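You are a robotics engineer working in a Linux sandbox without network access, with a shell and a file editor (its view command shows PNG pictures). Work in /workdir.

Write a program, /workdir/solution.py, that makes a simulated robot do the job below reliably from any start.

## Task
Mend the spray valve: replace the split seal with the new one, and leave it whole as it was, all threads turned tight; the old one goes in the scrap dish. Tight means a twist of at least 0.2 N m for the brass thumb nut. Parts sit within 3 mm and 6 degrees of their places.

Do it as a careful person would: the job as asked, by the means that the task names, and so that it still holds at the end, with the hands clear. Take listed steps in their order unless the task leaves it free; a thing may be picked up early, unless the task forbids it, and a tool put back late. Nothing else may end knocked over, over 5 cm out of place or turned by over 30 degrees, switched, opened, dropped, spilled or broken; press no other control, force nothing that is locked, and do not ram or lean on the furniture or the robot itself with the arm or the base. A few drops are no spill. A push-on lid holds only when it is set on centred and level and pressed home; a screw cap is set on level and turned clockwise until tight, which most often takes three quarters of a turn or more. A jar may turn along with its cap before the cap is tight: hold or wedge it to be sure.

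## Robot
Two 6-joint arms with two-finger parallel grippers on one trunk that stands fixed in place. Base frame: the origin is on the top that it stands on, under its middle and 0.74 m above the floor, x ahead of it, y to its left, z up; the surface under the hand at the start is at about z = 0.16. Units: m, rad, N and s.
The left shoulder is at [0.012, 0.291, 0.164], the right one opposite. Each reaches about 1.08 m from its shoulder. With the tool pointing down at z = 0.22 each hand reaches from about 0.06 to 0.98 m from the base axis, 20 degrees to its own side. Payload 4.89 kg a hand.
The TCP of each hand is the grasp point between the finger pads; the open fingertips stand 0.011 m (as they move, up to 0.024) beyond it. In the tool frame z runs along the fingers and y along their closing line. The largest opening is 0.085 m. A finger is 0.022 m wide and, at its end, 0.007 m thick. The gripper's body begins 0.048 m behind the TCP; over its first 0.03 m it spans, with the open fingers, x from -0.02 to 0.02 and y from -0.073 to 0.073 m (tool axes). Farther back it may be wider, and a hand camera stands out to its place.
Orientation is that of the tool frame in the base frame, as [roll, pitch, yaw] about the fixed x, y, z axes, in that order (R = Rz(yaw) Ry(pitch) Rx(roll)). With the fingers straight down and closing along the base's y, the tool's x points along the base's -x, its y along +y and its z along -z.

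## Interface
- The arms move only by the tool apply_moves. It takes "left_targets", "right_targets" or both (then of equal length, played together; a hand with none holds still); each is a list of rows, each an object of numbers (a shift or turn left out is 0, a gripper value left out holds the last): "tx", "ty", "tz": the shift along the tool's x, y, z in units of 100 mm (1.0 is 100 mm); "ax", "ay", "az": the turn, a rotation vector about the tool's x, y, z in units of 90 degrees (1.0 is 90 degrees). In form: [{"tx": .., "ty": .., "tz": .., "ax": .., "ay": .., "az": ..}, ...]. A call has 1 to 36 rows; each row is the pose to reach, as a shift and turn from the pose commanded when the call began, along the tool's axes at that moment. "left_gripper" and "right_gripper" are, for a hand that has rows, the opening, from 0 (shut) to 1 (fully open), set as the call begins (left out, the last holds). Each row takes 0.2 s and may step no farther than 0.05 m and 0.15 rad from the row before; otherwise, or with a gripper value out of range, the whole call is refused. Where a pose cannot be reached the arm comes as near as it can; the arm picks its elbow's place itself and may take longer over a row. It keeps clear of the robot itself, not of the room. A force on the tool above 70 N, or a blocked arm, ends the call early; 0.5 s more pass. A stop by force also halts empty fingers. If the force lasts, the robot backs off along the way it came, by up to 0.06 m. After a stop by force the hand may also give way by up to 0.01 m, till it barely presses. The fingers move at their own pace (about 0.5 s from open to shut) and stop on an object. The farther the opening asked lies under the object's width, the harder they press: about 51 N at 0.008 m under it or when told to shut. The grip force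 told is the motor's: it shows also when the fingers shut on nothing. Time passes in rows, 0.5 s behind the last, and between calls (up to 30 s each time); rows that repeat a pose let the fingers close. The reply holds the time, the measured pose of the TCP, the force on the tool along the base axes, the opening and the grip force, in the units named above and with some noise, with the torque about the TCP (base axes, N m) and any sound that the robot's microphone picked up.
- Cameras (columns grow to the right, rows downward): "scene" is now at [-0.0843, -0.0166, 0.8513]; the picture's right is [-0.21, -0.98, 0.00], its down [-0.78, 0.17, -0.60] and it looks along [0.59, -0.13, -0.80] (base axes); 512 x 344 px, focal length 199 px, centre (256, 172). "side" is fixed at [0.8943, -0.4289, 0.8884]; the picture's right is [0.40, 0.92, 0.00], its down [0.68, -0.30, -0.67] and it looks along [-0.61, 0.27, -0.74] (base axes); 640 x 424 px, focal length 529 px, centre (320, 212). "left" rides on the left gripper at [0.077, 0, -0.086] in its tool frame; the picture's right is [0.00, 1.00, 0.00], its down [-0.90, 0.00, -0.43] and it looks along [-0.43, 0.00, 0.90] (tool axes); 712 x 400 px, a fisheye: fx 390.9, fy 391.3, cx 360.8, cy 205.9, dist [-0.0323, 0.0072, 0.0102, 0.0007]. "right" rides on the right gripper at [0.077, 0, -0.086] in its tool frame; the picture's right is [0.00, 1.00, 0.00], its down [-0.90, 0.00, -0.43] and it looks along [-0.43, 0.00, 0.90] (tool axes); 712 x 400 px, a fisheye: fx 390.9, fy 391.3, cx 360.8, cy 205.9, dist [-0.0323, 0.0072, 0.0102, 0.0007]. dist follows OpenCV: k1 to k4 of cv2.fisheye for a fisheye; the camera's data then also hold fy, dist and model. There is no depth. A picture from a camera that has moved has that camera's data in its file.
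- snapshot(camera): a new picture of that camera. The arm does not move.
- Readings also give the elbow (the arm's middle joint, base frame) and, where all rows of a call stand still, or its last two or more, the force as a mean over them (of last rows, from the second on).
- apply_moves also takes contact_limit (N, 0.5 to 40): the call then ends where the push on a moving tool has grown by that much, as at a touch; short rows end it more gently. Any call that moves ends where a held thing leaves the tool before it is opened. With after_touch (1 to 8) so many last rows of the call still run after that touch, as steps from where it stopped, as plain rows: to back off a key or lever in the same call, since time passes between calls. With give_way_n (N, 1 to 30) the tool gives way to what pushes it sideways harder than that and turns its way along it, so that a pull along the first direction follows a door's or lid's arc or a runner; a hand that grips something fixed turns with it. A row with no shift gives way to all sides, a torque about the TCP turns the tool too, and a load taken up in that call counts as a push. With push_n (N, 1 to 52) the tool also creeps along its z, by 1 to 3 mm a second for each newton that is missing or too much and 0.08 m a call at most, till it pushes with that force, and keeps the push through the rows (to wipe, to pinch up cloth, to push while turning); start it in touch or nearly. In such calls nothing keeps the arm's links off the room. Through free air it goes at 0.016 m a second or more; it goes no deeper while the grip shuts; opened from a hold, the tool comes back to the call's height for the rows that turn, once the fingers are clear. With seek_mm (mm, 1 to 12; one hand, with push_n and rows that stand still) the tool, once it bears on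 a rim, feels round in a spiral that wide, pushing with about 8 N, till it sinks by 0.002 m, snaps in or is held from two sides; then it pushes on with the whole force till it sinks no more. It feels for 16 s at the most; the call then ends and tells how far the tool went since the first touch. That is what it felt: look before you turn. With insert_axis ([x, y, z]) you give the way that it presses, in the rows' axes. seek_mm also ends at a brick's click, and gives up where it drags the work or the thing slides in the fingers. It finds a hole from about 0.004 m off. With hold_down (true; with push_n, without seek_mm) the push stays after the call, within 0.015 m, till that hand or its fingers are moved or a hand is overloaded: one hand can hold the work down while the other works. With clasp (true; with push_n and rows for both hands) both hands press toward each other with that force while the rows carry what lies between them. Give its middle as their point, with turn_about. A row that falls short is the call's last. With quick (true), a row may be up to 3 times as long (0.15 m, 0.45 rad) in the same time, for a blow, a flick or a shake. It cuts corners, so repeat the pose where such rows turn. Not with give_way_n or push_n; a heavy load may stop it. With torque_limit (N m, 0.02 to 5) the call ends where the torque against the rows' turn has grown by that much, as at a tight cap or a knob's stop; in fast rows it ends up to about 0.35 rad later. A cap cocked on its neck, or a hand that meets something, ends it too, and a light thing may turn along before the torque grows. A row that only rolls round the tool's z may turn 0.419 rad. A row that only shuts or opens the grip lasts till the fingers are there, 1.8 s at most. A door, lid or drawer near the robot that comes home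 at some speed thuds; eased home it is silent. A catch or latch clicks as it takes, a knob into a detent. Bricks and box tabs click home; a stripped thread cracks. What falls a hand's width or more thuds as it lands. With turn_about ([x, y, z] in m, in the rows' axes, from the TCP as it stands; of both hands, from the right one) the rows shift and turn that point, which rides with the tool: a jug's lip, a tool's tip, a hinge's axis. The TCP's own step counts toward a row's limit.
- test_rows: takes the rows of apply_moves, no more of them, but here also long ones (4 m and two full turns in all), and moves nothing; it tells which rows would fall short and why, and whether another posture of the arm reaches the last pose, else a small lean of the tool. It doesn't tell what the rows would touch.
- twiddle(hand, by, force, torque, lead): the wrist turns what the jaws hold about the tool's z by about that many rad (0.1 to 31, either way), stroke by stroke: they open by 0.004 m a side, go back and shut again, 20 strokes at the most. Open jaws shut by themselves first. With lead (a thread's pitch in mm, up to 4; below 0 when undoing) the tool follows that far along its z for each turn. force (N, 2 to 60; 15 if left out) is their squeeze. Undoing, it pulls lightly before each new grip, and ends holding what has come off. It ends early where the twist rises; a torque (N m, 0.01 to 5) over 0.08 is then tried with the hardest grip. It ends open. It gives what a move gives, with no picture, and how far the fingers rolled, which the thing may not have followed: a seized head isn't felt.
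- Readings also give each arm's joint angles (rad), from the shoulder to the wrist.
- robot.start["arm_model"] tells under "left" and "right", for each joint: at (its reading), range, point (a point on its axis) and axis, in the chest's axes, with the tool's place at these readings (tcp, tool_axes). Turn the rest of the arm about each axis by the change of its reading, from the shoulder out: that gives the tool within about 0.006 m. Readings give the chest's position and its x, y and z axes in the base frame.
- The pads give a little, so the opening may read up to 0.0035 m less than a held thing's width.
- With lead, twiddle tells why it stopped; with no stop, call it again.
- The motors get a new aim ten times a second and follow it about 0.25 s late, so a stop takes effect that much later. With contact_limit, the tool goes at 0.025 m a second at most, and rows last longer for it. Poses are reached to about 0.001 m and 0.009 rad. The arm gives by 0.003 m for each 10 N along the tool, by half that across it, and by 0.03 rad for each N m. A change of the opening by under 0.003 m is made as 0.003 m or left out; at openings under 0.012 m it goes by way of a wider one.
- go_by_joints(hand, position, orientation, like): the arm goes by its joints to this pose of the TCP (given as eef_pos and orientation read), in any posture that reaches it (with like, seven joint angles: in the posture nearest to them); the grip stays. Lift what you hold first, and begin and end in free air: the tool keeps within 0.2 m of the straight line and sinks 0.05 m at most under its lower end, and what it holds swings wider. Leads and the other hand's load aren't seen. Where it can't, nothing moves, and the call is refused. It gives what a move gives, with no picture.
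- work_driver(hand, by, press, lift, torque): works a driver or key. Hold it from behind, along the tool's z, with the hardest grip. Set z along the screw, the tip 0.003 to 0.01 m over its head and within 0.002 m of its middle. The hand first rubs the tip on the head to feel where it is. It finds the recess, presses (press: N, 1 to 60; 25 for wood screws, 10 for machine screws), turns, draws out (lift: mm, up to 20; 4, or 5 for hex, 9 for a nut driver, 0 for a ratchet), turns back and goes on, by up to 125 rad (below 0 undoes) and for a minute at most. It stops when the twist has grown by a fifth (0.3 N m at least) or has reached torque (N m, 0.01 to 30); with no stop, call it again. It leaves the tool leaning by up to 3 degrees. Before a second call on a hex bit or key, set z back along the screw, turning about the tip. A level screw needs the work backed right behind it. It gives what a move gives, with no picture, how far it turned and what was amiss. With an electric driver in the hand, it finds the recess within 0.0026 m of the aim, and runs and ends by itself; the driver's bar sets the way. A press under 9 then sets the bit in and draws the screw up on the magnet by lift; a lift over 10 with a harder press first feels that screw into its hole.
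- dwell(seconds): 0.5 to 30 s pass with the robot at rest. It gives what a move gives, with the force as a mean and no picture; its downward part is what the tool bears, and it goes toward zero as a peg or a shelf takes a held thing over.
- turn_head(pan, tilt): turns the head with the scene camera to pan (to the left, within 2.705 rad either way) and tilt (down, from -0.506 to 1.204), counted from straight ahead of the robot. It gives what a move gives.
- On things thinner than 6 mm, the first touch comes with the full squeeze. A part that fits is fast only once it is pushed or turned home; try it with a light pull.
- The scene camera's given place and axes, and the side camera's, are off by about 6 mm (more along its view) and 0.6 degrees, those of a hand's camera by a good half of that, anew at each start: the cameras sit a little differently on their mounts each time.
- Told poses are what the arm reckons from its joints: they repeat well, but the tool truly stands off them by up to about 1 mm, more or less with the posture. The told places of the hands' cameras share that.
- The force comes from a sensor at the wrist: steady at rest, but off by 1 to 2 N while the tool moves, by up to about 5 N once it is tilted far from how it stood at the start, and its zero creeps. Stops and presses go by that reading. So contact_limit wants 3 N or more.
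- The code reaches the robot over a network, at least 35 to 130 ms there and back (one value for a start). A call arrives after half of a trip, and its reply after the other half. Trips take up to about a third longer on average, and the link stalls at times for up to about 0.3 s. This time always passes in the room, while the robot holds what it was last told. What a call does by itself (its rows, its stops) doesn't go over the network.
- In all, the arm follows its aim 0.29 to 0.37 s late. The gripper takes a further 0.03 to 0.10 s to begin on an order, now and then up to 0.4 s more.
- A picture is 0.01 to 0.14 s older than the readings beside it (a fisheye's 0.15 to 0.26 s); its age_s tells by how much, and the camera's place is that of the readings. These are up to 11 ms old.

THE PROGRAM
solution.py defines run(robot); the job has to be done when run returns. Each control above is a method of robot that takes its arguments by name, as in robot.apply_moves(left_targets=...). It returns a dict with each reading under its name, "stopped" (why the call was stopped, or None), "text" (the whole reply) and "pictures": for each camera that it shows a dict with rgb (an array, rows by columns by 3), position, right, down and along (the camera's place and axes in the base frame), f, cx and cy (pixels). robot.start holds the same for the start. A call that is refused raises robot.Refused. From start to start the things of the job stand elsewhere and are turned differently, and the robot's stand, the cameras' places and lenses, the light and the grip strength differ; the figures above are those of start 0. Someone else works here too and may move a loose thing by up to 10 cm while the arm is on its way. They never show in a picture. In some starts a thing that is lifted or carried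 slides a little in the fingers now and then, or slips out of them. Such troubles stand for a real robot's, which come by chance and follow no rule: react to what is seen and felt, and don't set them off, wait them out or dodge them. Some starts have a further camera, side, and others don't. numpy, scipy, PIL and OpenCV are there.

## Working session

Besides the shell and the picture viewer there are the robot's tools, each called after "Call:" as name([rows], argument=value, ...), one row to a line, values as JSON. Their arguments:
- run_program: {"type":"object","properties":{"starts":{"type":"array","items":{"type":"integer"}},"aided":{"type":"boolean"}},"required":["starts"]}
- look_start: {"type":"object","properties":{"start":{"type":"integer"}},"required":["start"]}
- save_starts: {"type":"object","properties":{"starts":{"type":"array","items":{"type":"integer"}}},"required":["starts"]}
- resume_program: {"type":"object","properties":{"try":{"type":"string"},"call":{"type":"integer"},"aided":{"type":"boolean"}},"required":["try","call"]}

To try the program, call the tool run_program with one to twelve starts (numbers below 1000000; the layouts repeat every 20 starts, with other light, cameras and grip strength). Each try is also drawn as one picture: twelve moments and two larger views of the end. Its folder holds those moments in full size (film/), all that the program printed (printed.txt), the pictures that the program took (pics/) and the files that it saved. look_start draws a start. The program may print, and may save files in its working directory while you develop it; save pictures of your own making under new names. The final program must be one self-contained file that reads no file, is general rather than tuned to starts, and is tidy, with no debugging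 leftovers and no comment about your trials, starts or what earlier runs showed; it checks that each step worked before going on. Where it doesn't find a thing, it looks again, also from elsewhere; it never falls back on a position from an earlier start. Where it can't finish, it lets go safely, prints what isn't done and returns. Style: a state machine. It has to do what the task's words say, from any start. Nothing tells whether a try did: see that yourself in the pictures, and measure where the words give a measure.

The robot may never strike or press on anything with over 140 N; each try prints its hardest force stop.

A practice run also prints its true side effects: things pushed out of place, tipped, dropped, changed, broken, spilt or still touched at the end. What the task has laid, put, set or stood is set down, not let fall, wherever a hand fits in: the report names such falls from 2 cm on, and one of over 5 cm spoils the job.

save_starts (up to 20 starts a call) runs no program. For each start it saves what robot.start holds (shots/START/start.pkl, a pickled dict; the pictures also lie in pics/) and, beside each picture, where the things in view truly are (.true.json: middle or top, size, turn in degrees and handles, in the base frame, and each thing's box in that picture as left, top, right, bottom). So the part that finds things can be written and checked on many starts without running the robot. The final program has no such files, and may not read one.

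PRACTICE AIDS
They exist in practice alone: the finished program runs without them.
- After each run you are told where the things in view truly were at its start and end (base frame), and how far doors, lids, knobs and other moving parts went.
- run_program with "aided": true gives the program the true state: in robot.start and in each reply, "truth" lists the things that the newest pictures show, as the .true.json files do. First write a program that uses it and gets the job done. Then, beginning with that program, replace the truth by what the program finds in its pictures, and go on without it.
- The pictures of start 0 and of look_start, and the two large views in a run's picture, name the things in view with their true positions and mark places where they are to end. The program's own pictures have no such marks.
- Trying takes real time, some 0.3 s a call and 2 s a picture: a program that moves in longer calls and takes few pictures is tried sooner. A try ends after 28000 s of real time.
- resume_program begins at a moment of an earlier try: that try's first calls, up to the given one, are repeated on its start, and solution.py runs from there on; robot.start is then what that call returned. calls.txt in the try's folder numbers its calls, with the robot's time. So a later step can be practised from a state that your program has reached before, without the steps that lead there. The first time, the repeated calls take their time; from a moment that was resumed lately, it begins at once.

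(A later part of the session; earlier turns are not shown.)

```bash
cd /workdir; ls; wc -l head.py vision.py arm.py job.py dev.py; cat build.sh; cat head.py; cat arm.py
```

```text
__pycache__
arm.py
base.py
body.py
body_collect.py
build.sh
cal0.py
core.py
dev.py
ds.py
head.py
job.py
mont.py
motion.py
mounts.pkl
pics
runs
shots
solution.py
start0
summ.py
t_dims.py
t_dims2.py
t_dims3.py
t_dims4.py
t_find.py
t_flat.py
t_hand.py
t_roll.py
t_roll2.py
v
vision.py
   12 head.py
  412 vision.py
  123 arm.py
  589 job.py
   54 dev.py
 1190 total
#!/bin/bash
cd /workdir
( cat head.py; sed -n '/^UP = /,$p' vision.py; cat arm.py job.py; [ "$1" = final ] || cat dev.py "${@:2}" ) > solution.py
python3 -m py_compile solution.py && wc -l solution.py
"""Mends the spray valve: takes it apart, scraps the split seal, fits the new one and screws it shut."""

from dataclasses import dataclass
from enum import Enum, auto
from functools import cached_property

import cv2
import numpy as np
from scipy.ndimage import map_coordinates
from scipy.optimize import least_squares
from scipy.spatial.transform import Rotation



DOWN = Rotation.from_euler("xyz", [np.pi, 0.0, np.pi])
FULL_OPENING = 0.085
TOUCH = 4.0


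class Setback(Exception):
    """A step did not work out; the job goes on by looking again."""


def attitude(yaw, lean=0.0):
    """The tool pointing down, turned by yaw and leaning about its closing line, away from its camera."""
    return Rotation.from_euler("ZY", [yaw, lean]) * DOWN


def heading(angle):
    return np.array([np.cos(angle), np.sin(angle), 0.0])


def finger_reach(opening):
    """How far the fingertips stand beyond the TCP; they swing forward as they close."""
    return np.sqrt(0.0571**2 - (0.03706 - (FULL_OPENING - opening) / 2) ** 2) - 0.03246


class Arm:
    """Moves one arm to poses in the base frame, and keeps track of what it was last told."""

    def __init__(self, robot, side):
        self.robot, self.side, self.reply = robot, side, robot.start
        self.base = np.array(robot.start["arm_model"][side]["point"][0][:2])
        self.adopt()

    def read(self, name):
        return np.array(self.reply[f"{self.side}_{name}"])

    @property
    def measured(self):
        return self.read("eef_pos"), Rotation.from_euler("xyz", self.read("orientation"))

    @property
    def wrist(self):
        return self.read("joint angles")[-1] * (1 if self.side == "left" else -1)

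    def adopt(self):
        """Takes the measured pose as the commanded one, as the robot does after a stop."""
        self.pos, self.frame = self.measured
        yaw, self.lean, _ = (self.frame * DOWN.inv()).as_euler("ZYX")
        about = self.wrist - self.read("joint angles")[0] * (1 if self.side == "left" else -1)
        self.yaw = about + (yaw - about + np.pi) % (2 * np.pi) - np.pi
        if abs(self.lean) < 0.02:
            self.lean = 0.0
        self.astray = True

    def send(self, poses, opening=None, roll=False, **limits):
        """One call through the poses (place, yaw, lean). Tells whether the last one was reached."""
        back, rows = self.frame.inv(), []
        for pos, yaw, lean in poses:
            turn = [0, 0, self.yaw - yaw] if roll else (back * attitude(yaw, lean)).as_rotvec()
            values = [*back.apply(pos - self.pos) * 10, *np.array(turn) / (np.pi / 2)]
            rows.append(dict(zip(("tx", "ty", "tz", "ax", "ay", "az"), map(float, values))))
        order = {f"{self.side}_targets": rows}
        if opening is not None:
            order[f"{self.side}_gripper"] = float(np.clip(opening / FULL_OPENING, 0, 1))
        self.reply = self.robot.apply_moves(**order, **limits)
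        if self.reply["stopped"] or self.fell_short or "push_n" in limits:
            self.adopt()
            return False
        self.pos, self.yaw, self.lean = poses[-1]
        self.frame, self.astray = attitude(self.yaw, self.lean), False
        return True

    @property
    def fell_short(self):
        return any("out of reach" in name for name in self.reply)

    @property
    def touched(self):
        return "force on the tool changed" in (self.reply["stopped"] or "")

    def move(self, pos=None, yaw=None, lean=None, step=0.04, turn=0.41, rest=0, **options):
        """Goes straight to a pose in rows of at most step and turn. Tells whether it got there."""
        start = np.array([*self.pos, self.yaw, self.lean])
        end = np.array([*(self.pos if pos is None else pos), self.yaw if yaw is None else yaw,
                        self.lean if lean is None else lean])
        way = end - start
        roll = bool(np.hypot(*way[:2]) < 1e-6 and abs(way[2]) < 0.002 and abs(way[3]) > 0.15
                    and end[4] == start[4] == 0)
        if roll and self.astray and not self.send([(self.pos, self.yaw, self.lean)]):
            return False
        count = max(np.linalg.norm(way[:3]) / step, np.sum(abs(way[3:])) / (turn if roll else min(turn, 0.13)), 1)
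        shares = np.linspace(0, 1, int(np.ceil(count)) + 1)[1:]
        poses = [(p[:3], p[3], p[4]) for p in start + way * shares[:, None]]
        poses += poses[-1:] * rest
        size = 36 if roll or not way[3] else 22
        return all(self.send(poses[k: k + size], roll=roll, **options) for k in range(0, len(poses), size))

    def go(self, *args, **options):
        if not self.move(*args, **options):
            raise Setback(self.reply["stopped"] or "the pose is out of reach")

    def grip(self, opening):
        self.move(opening=opening)

    def rise(self, z, **options):
        self.go([*self.pos[:2], max(z, self.pos[2])], **options)

    def lower(self, z):
        """Goes straight down to z or to a touch, and tells whether it was a touch."""
        if self.move([*self.pos[:2], z], step=0.005, contact_limit=TOUCH):
            return False
        if not self.touched:
            raise Setback(self.reply["stopped"] or "the pose is out of reach")
        return True

    def swing(self, angle, radius, z):
        """Swings the hand round the arm's own base, as by its first joint alone."""
        out = self.pos[:2] - self.base
        now, size, yaw = np.arctan2(out[1], out[0]), np.linalg.norm(out), self.yaw
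        shares = np.linspace(0, 1, int(abs(angle - now) * max(size, radius) / 0.04) + 3)[1:]
        poses = [([*self.base, z] + (size + (radius - size) * s) * heading(now + (angle - now) * s),
                  yaw + (angle - now) * s, 0.0) for s in shares]
        return all(self.send(poses[k: k + 20]) for k in range(0, len(poses), 20))
```

```bash
cd /workdir; cat vision.py
```

```text
from dataclasses import dataclass
from functools import cached_property

import cv2
import numpy as np
from scipy.ndimage import map_coordinates
from scipy.optimize import least_squares
from scipy.spatial.transform import Rotation

UP = np.array([0.0, 0.0, 1.0])


@dataclass(frozen=True)
class Shape:
    """A turned part: a cylinder with a bore, and rings of dark dots (count, radius) on top."""

    name: str
    colour: str
    radius: float
    height: float
    bore: float = 0.0
    dots: tuple = ()
    bevel: float = 0.0
    whole: bool = True


NUT = Shape("thumb nut", "brass", 0.0117, 0.012, bore=0.0039)
FACE = Shape("spray face", "blue", 0.026, 0.021, dots=((16, 0.0165), (16, 0.0205)), bevel=0.0022)
DIFFUSER = Shape("diffuser", "white", 0.0192, 0.009, bore=0.004, dots=((8, 0.0078),))
OLD_SEAL = Shape("split seal", "dark", 0.0173, 0.009, bore=0.0106, bevel=0.001)
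NEW_SEAL = Shape("new seal", "red", 0.0173, 0.009, bore=0.0106, bevel=0.001)
BOSS = Shape("boss", "brass", 0.0084, 0.002, dots=((6, 0.0061),), whole=False)
STUD = Shape("stud", "brass", 0.003, 0.006, whole=False)


def unit(v):
    return v / np.maximum(np.linalg.norm(v, axis=-1, keepdims=True), 1e-12)


def ramp(x, low, high):
    return np.clip((x - low) / (high - low), 0, 1)


@dataclass
class Pose:
    """The middle of a part and the direction of its axis."""

    centre: np.ndarray
    axis: np.ndarray

    @property
    def tilt(self):
        return float(np.arccos(np.clip(self.axis[2], -1, 1)))

    @property
    def frame(self):
        first = unit(np.cross([0.0, 1.0, 0.0] if abs(self.axis[1]) < 0.9 else UP, self.axis))
        return np.array([first, np.cross(self.axis, first), self.axis])

    def moved(self, change):
        return Pose(self.centre + change[:3], unit(self.axis + change[3:5] @ self.frame[:2]))


class View:
    """A picture of the hand camera. mount corrects the camera's told place: a shift and a turn in its
    own axes, and the level offset between the places told for it and for the tool."""

    def __init__(self, picture, mount):
        self.rgb = picture["rgb"].astype(np.float32)
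        self.focal = np.array([picture["f"], picture["fy"]])
        self.middle = np.array([picture["cx"], picture["cy"]])
        self.dist = np.array(picture["dist"])
        self.told_eye = np.array(picture["position"])
        self.told_axes = Rotation.from_matrix([picture[k] for k in ("right", "down", "along")]).as_matrix()
        self.maps = {}
        self.remount(mount)

    def remount(self, mount):
        self.eye = self.told_eye + mount[:3] @ self.told_axes - [*mount[6:], 0]
        self.axes = Rotation.from_rotvec(mount[3:6]).as_matrix() @ self.told_axes

    def project(self, points):
        local = (points - self.eye) @ self.axes.T
        off = np.hypot(local[..., 0], local[..., 1]) + 1e-12
        angle = np.minimum(np.arctan2(off, local[..., 2]), 1.5)
        bent = angle * np.polyval([*self.dist[::-1], 1], angle**2)
        return local[..., :2] * (bent / off)[..., None] * self.focal + self.middle

    def shows(self, pixels, margin=3):
        return np.all((pixels > margin) & (pixels < np.array(self.rgb.shape[1::-1]) - 1 - margin), axis=-1)

    def flatten(self, image, corner, cells, cell, z):
        """The image as it would lie on the level plane at height z, indexed [x, y]; 0 where unseen."""
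        coarse = np.maximum(cells // 8, 2)
        x, y = (np.linspace(0, (n - 1) * cell, m) + c for c, n, m in zip(corner, cells, coarse))
        pixels = self.project(np.stack(np.broadcast_arrays(x[:, None], y[None], z), -1)).astype(np.float32)
        scale = (coarse - 1) / (cells - 1)
        pixels = cv2.warpAffine(pixels, np.array([[scale[1], 0, 0], [0, scale[0], 0]]), tuple(cells[::-1]),
                                flags=cv2.INTER_LINEAR | cv2.WARP_INVERSE_MAP, borderMode=cv2.BORDER_REPLICATE)
        return cv2.remap(image, pixels, None, cv2.INTER_LINEAR)

    @cached_property
    def balanced(self):
        """The picture without its colour cast: most of the bench is grey."""
        pixels = self.rgb[::4, ::4].reshape(-1, 3)
        plain = pixels[(pixels.min(1) > 60) & (pixels.max(1) < 245)]
        cast = np.median(plain / plain.mean(1, keepdims=True), 0) if len(plain) > 100 else np.ones(3)
        return cv2.GaussianBlur(self.rgb / cast.astype(np.float32), (0, 0), 0.7)

    def likeness(self, colour):
        """For each pixel, from 0 to 1, how much it looks like a part of this colour."""
        if colour not in self.maps:
            red, green, blue = cv2.split(self.balanced)
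            total = red + green + blue + 30
            if colour == "red":
                found = ramp((red - green) / total, 0.14, 0.30)
            elif colour == "blue":
                found = ramp((blue - red) / total, 0.08, 0.20)
            elif colour == "brass":
                found = ramp((np.minimum(red, green) - blue) / total, 0.05, 0.15)
            elif colour == "dark":
                grey = 1 - ramp(np.ptp(self.balanced, axis=2), 25, 60)
                brightest = self.balanced.max(2)
                around = cv2.morphologyEx(brightest, cv2.MORPH_CLOSE, np.ones((45, 45)))
                found = cv2.morphologyEx(grey * ramp(1 - brightest / around, 0.1, 0.4), cv2.MORPH_CLOSE, np.ones((5, 5)))
            else:
                found = (1 - ramp(np.ptp(self.balanced, axis=2) / total, 0.04, 0.08)) * ramp(total, 200, 350)
            self.maps[colour] = found.astype(np.float32)
        return self.maps[colour]

    @cached_property
    def dottiness(self):
        """How much each pixel looks like the middle of a small dark dot, and the picture's Laplacian."""
        smooth = cv2.GaussianBlur(np.log(self.rgb.max(2) + 10), (0, 0), 1.3)
        xx, yy, xy = (cv2.Sobel(smooth, -1, a, b) for a, b in ((2, 0), (0, 2), (1, 1)))
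        return np.maximum((xx + yy) / 2 - np.hypot((xx - yy) / 2, xy), 0), xx + yy

    @cached_property
    def dots(self):
        """The middles of all small dark dots."""
        strength, bowl = self.dottiness
        peaks = (strength == cv2.dilate(strength, np.ones((3, 3)))) & (strength > 0.03)
        y, x = np.array(np.nonzero(peaks[1:-1, 1:-1])) + 1
        shift = np.stack([vertex(bowl[y, x - 1], bowl[y, x], bowl[y, x + 1]),
                          vertex(bowl[y - 1, x], bowl[y, x], bowl[y + 1, x])], -1)
        return np.stack([x, y], -1) + shift


def vertex(before, peak, after):
    """Where a parabola through three samples peaks, counted from the middle one."""
    return np.clip((after - before) / np.maximum(2 * (2 * peak - before - after), 1e-9), -1, 1)


def sample(image, pixels):
    if image.ndim == 3:
        return np.stack([sample(image[..., k], pixels) for k in range(image.shape[2])], -1)
    return map_coordinates(image, [pixels[..., 1], pixels[..., 0]], order=1, mode="nearest")


def circle(count, phase=0.0):
    angle = phase + np.arange(count) * 2 * np.pi / count
    return np.stack([np.cos(angle), np.sin(angle), np.zeros(count)], -1)


def outline(shape, eye):
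    """The edges of a part that are seen from eye (in its own axes): their points and directions, a
    direction that leads out of the part, and whether they border on the background."""
    half, edges = shape.height / 2 - shape.bevel, []
    for radius, wall in ((shape.radius, 1), (shape.bore, -1))[: 2 if shape.bore else 1]:
        outward = circle(int(np.clip(radius * 3000, 24, 48)))
        for end in (1, -1)[: 2 if shape.whole else 1]:
            points = outward * radius + UP * end * half
            side, cap = (np.sum(face * (eye - points), -1) > 0 for face in (wall * outward, end * UP))
            edges.append([a[side | cap] for a in (points, np.cross(UP, outward), wall * outward + end * UP, side != cap)])
    away = np.hypot(*eye[:2])
    for side in (1, -1) if away > 2 * shape.radius else ():
        heights = np.arange(0.001 - half, half, 0.0015)[:, None]
        outward = circle(1, np.arctan2(eye[1], eye[0]) + side * np.arccos(shape.radius / away)) + 0 * heights
        edges.append([outward * shape.radius + UP * heights, UP + 0 * outward, outward, np.ones(len(heights), bool)])
    points, *rest = (np.concatenate(column) for column in zip(*edges))
    path = points[:, None] + unit(eye - points)[:, None] * np.geomspace(0.0005, 0.06, 40)[:, None]
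    off = np.hypot(path[..., 0], path[..., 1])
    inside = (off > shape.bore + 1e-4) & (off < shape.radius - 1e-4)
    seen = ~np.any(inside & (abs(path[..., 2]) < half - 1e-4), axis=1)
    return points[seen], *(column[seen] for column in rest)


def trace(view, shape, pose, border_only):
    """The part's edges as they would show in the picture: points, their pixels and outward normals."""
    frame = pose.frame
    points, along, outward, border = outline(shape, frame @ (view.eye - pose.centre))
    pixels, ahead, beside = (view.project(pose.centre + (points + 1e-4 * d) @ frame) for d in (0, along, outward))
    normals = unit((ahead - pixels)[:, ::-1] * [1, -1])
    normals *= np.sign(np.sum(normals * (beside - pixels), -1))[:, None]
    use = view.shows(pixels) & (border | (not border_only))
    return points[use], pixels[use], normals[use]


def match_edges(view, shape, pose, reach, by_colour):
    """Pairs points of the part's edges with edges of the picture up to reach pixels away. Gives the
    points, the normals in the picture, the pixels found and their weights."""
    points, pixels, normals = trace(view, shape, pose, by_colour or not shape.whole)
    steps = np.arange(-reach - 1.5, reach + 1.6, 0.5)
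    lines = pixels[:, None] + normals[:, None] * steps[:, None]
    if by_colour:
        profile = sample(view.likeness(shape.colour), lines)
        strength = (profile[:, :-4] - profile[:, 4:]) / 0.4
    else:
        profile = sample(view.balanced, lines)
        strength = np.linalg.norm(profile[:, :-4] - profile[:, 4:], axis=-1) / 40
    steps = steps[2:-2]
    middle = strength[:, 1:-1]
    peaks = (middle >= strength[:, :-2]) & (middle > strength[:, 2:])
    merit = peaks * np.clip(middle, 0, 1.5) * np.exp(-((steps[1:-1] / reach) ** 2))
    rows, best = np.arange(len(points)), merit.argmax(1) + 1
    shift = steps[best] + 0.5 * vertex(*(strength[rows, best + k] for k in (-1, 0, 1)))
    weights = np.where(merit.max(1, initial=0) > 0, ramp(strength[rows, best], 0.3, 1.0), 0)
    return points, normals, pixels + normals * shift[:, None], weights


def match_dots(view, shape, pose, reach):
    """Like match_edges, for the dots on top of the part."""
    frame, top = pose.frame, UP * shape.height / 2
    points = np.zeros((0, 3))
    if shape.dots and (view.eye - pose.centre) @ pose.axis > 0.4 * np.linalg.norm(view.eye - pose.centre):
        count = shape.dots[0][0]
        turns = np.array([np.concatenate([circle(n, phase) * radius + top for n, radius in shape.dots])
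                          for phase in np.arange(16) * np.pi / 8 / count])
        pixels = view.project(pose.centre + turns @ frame)
        near = view.dots[np.linalg.norm(view.dots - pixels.mean((0, 1)), axis=1) < np.ptp(pixels, axis=(0, 1)).max()]
        if len(near):
            gaps = np.linalg.norm(pixels[:, :, None] - near, axis=-1)
            best = np.minimum(gaps.min(2), reach).sum(1).argmin()
            use = view.shows(pixels[best])
            points, found = turns[best, use], near[gaps[best, use].argmin(1)]
            weights = 2.0 * (gaps[best, use].min(1) < reach)
    if not len(points):
        return points, np.zeros((0, 2)), np.zeros((0, 2)), np.zeros(0)
    here, there = (view.project(pose.centre + (points + d) @ frame) for d in (0, 1e-3 * np.cross(UP, points)))
    return points, unit((there - here)[:, ::-1] * [1, -1]), found, weights


def misses(view, pose, match):
    points, normals, found, weights = match
    return weights * np.sum(normals * (view.project(pose.centre + points @ pose.frame) - found), -1)


def refine(views, shape, pose, passes, free=5):
    """Moves the pose till the part's edges and dots lie on those of the pictures. A pass is a reach in
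    pixels and whether to go by colour; free is 2 (level shifts), 3 (all shifts) or 5 (tilts too)."""
    usual = np.array([0.005, 0.005, 0.005, 0.15, 0.15])
    for reach, by_colour in passes:
        matches = [(v, match_edges(v, shape, pose, reach, by_colour)) for v in views]
        matches += [(v, match_dots(v, shape, pose, reach)) for v in views if not by_colour]

        def errors(change, pose=pose, matches=matches):
            moved = pose.moved(usual * np.pad(change, (0, 5 - free)))
            return np.concatenate([misses(v, moved, m) for v, m in matches] + [change])

        change = least_squares(errors, np.zeros(free), loss="cauchy", f_scale=reach / 3, max_nfev=12).x
        pose = pose.moved(usual * np.pad(change, (0, 5 - free)))
    return pose


def dots_found(view, shape, pose):
    """The share of the part's dots that are where the pose puts them."""
    return np.count_nonzero(match_dots(view, shape, pose, 1.3)[3]) / sum(n for n, _ in shape.dots)


def edges_found(view, shape, pose):
    """The share of the part's edges that are where the pose puts them."""
    match = match_edges(view, shape, pose, 2, False)
    return np.mean(ramp(match[3], 0, 0.5) * (abs(misses(view, pose, match)) < 1.3 * match[3]))


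def agreement(views, shape, pose):
    """How well the pictures bear out that the part is there: about 0 for not at all, 1 for fully."""
    marks = []
    for view in views:
        _, pixels, normals = trace(view, shape, pose, True)
        if len(pixels) < 8:
            marks.append(0.0)
            continue
        inside, outside = (sample(view.likeness(shape.colour), pixels + d * normals) for d in (-2.5, 2.5))
        colour = np.mean(inside) if shape is DIFFUSER else np.mean(inside - outside)
        detail = edges_found(view, shape, pose)
        if shape.dots:
            share = 0.25 if shape is FACE else 0.8
            detail += share * (dots_found(view, shape, pose) - detail)
        marks.append(np.sqrt(max(colour, 0)) * detail)
    return float(np.mean(marks))


def ring_kernel(cell, low, high, size):
    """A kernel that averages over a ring, and the angle of each of its cells."""
    steps = np.arange(-int(size / cell), int(size / cell) + 1) * cell
    off = np.hypot(steps[:, None], steps)
    ring = ramp(off, low - cell / 2, low + cell / 2) - ramp(off, high - cell / 2, high + cell / 2)
    return (ring / ring.sum()).astype(np.float32), np.arctan2(steps, steps[:, None]).astype(np.float32)


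def response(view, shape, corner, cells, cell, z, by_dots):
    """For each cell of a level grid, how much the picture looks as if the part's middle were there."""
    if by_dots:
        spread = max(0.6, 0.0006 * view.focal[0] / (view.eye[2] - z))
        marks = ramp(view.dottiness[0], 0.02, 0.12) * cv2.blur(view.likeness(shape.colour), (9, 9)) ** 2
        marks = cv2.GaussianBlur(marks, (0, 0), spread) * 4 * spread**2
        flat, total = view.flatten(marks, corner, cells, cell, z + shape.height / 2), 0
        for count, radius in shape.dots:
            ring, angle = ring_kernel(cell, radius - 0.0008, radius + 0.0008, radius + 0.002)
            total += np.hypot(*(cv2.filter2D(flat, -1, ring * wave(count * angle)) for wave in (np.cos, np.sin)))
        return total
    size = shape.radius + 0.012
    kernel = ring_kernel(cell, shape.bore + 0.001, shape.radius - 0.001, size)[0]
    kernel -= ring_kernel(cell, shape.radius + 0.004, size - 0.002, size)[0]
    if shape.bore > shape.radius / 2:
        kernel -= 0.4 * ring_kernel(cell, -cell, shape.bore / 2, size)[0]
    return cv2.filter2D(view.flatten(view.likeness(shape.colour), corner, cells, cell, z), -1, kernel)


def sweep(views, shape, low, high, heights, cell, count=1, by_dots=None):
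    """The likeliest places of the part within a box, best first, each with its strength. A place has
    to show in two of the pictures, if there are two."""
    by_dots = shape is DIFFUSER if by_dots is None else by_dots
    cell = min(cell, 0.001) if by_dots else cell
    pad = int((shape.radius + 0.012) / cell)
    corner = np.array(low) - pad * cell
    cells = np.ceil((np.array(high) - low) / cell).astype(int) + 2 * pad
    layers = []
    for z in heights:
        maps = np.sort([response(v, shape, corner, cells, cell, z, by_dots) for v in views], axis=0)[-2:]
        maps = np.maximum(maps, 0)
        layers.append(np.prod(maps, axis=0)[pad:-pad, pad:-pad] ** (1 / len(maps)))
    strength, level = np.max(layers, axis=0), np.argmax(layers, axis=0)
    places = []
    for _ in range(count):
        x, y = np.unravel_index(strength.argmax(), strength.shape)
        places.append((np.array([low[0] + x * cell, low[1] + y * cell, heights[level[x, y]]]), float(strength[x, y])))
        cv2.circle(strength, (int(y), int(x)), int(1.5 * shape.radius / cell), 0, -1)
    return places


COARSE = ((10, True), (6, True), (4, True))
FINE = ((3, False), (2, False), (1.5, False))


def fit(views, shape, guess, free=5):
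    passes = ((5, False), (4, False)) if shape is DIFFUSER else COARSE
    pose = refine(views, shape, guess, passes + FINE, free)
    return pose, agreement(views, shape, pose)


def locate(views, shape, near, within):
    """The pose of a part that lies, leans or stands about near, and how well the pictures agree."""
    heights = np.arange(max(near[2] - within, shape.height / 2), near[2] + within, 0.002)
    (centre, _), = sweep(views, shape, near[:2] - within, near[:2] + within, heights, 0.001)
    best = fit(views, shape, Pose(centre, UP))
    if best[1] < 0.65 or best[0].tilt > 0.1:
        axes = [*unit(circle(6) * 0.6 + UP), *circle(12)[:6], *([-UP] if shape is FACE else [])]
        best = max([best] + [fit(views, shape, Pose(centre, axis)) for axis in axes], key=lambda found: found[1] + 0.08 * (found[0].tilt < 0.1))
    return best


def clutter(views, low, high, cell):
    """For each cell of the bench, how much of an edge the pictures show there; 1 where none shows it."""
    cells = np.ceil((np.array(high) - low) / cell).astype(int)
    total, seen = np.full(cells, 0.2), np.full(cells, 0.2)
    for view in views:
        grey = np.log(view.balanced.min(2) + 20)
        sharp = abs(cv2.GaussianBlur(grey, (0, 0), 0.8) - cv2.GaussianBlur(grey, (0, 0), 2.0))
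        edges = cv2.dilate(np.maximum(ramp(sharp, 0.004, 0.016), view.likeness("brass")), np.ones((3, 3)))
        above_fingers = np.zeros_like(edges)
        above_fingers[: int(view.middle[1] + 0.1 * view.focal[1])] = 1
        total += view.flatten(edges * above_fingers, low, cells, cell, 0.006)
        seen += view.flatten(above_fingers, low, cells, cell, 0.006)
    return total / seen


def calibrate(views, tools, near):
    """Finds the camera's mount from pictures of the dots on the seated spray face, taken with the tool
    at the given places and turns. Gives None if the pictures don't agree."""
    rows = np.concatenate([np.hstack([turn.as_matrix()[:2, :2], np.eye(2)]) for _, turn in tools])
    told = np.concatenate([(view.told_eye - at)[:2] for view, (at, _) in zip(views, tools)])
    offset = np.linalg.lstsq(rows, told, rcond=None)[0][2:]
    usual = np.array([0.005, 0.005, 0.005, 0.006, 0.006, 0.006])

    def apply(values):
        mount = np.concatenate([values[:6] * usual, offset])
        for view in views:
            view.remount(mount)
        return mount, Pose(near + [*values[6:] * 0.005, 0], UP)

    def errors(values, matches):
        pose = apply(values)[1]
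        return np.concatenate([misses(v, pose, m) for v, m in zip(views, matches)] + [values[:6]])

    poses, values = [face_by_dots(view, near)[0] for view in views], np.zeros(8)
    for loss in ("soft_l1", "cauchy", "cauchy"):
        matches = [match_dots(view, FACE, pose, 2.5) for view, pose in zip(views, poses)]
        values = least_squares(errors, values, args=(matches,), loss=loss).x
        mount, pose = apply(values)
        poses = [pose] * len(views)
    shares = [np.count_nonzero(match_dots(view, FACE, pose, 2.5)[3]) / 32 for view in views]
    return (mount, pose) if min(shares) > 0.4 else None


def face_by_dots(view, near):
    """The upright spray face from its dots in one picture, and the share of them found."""
    heights = near[2] + np.arange(-0.018, 0.019, 0.002)
    (centre, _), = sweep([view], FACE, near[:2] - 0.025, near[:2] + 0.025, heights, 0.0005, by_dots=True)
    pose = refine([view], FACE, Pose(centre, UP), FINE, 3)
    return pose, dots_found(view, FACE, pose)
```

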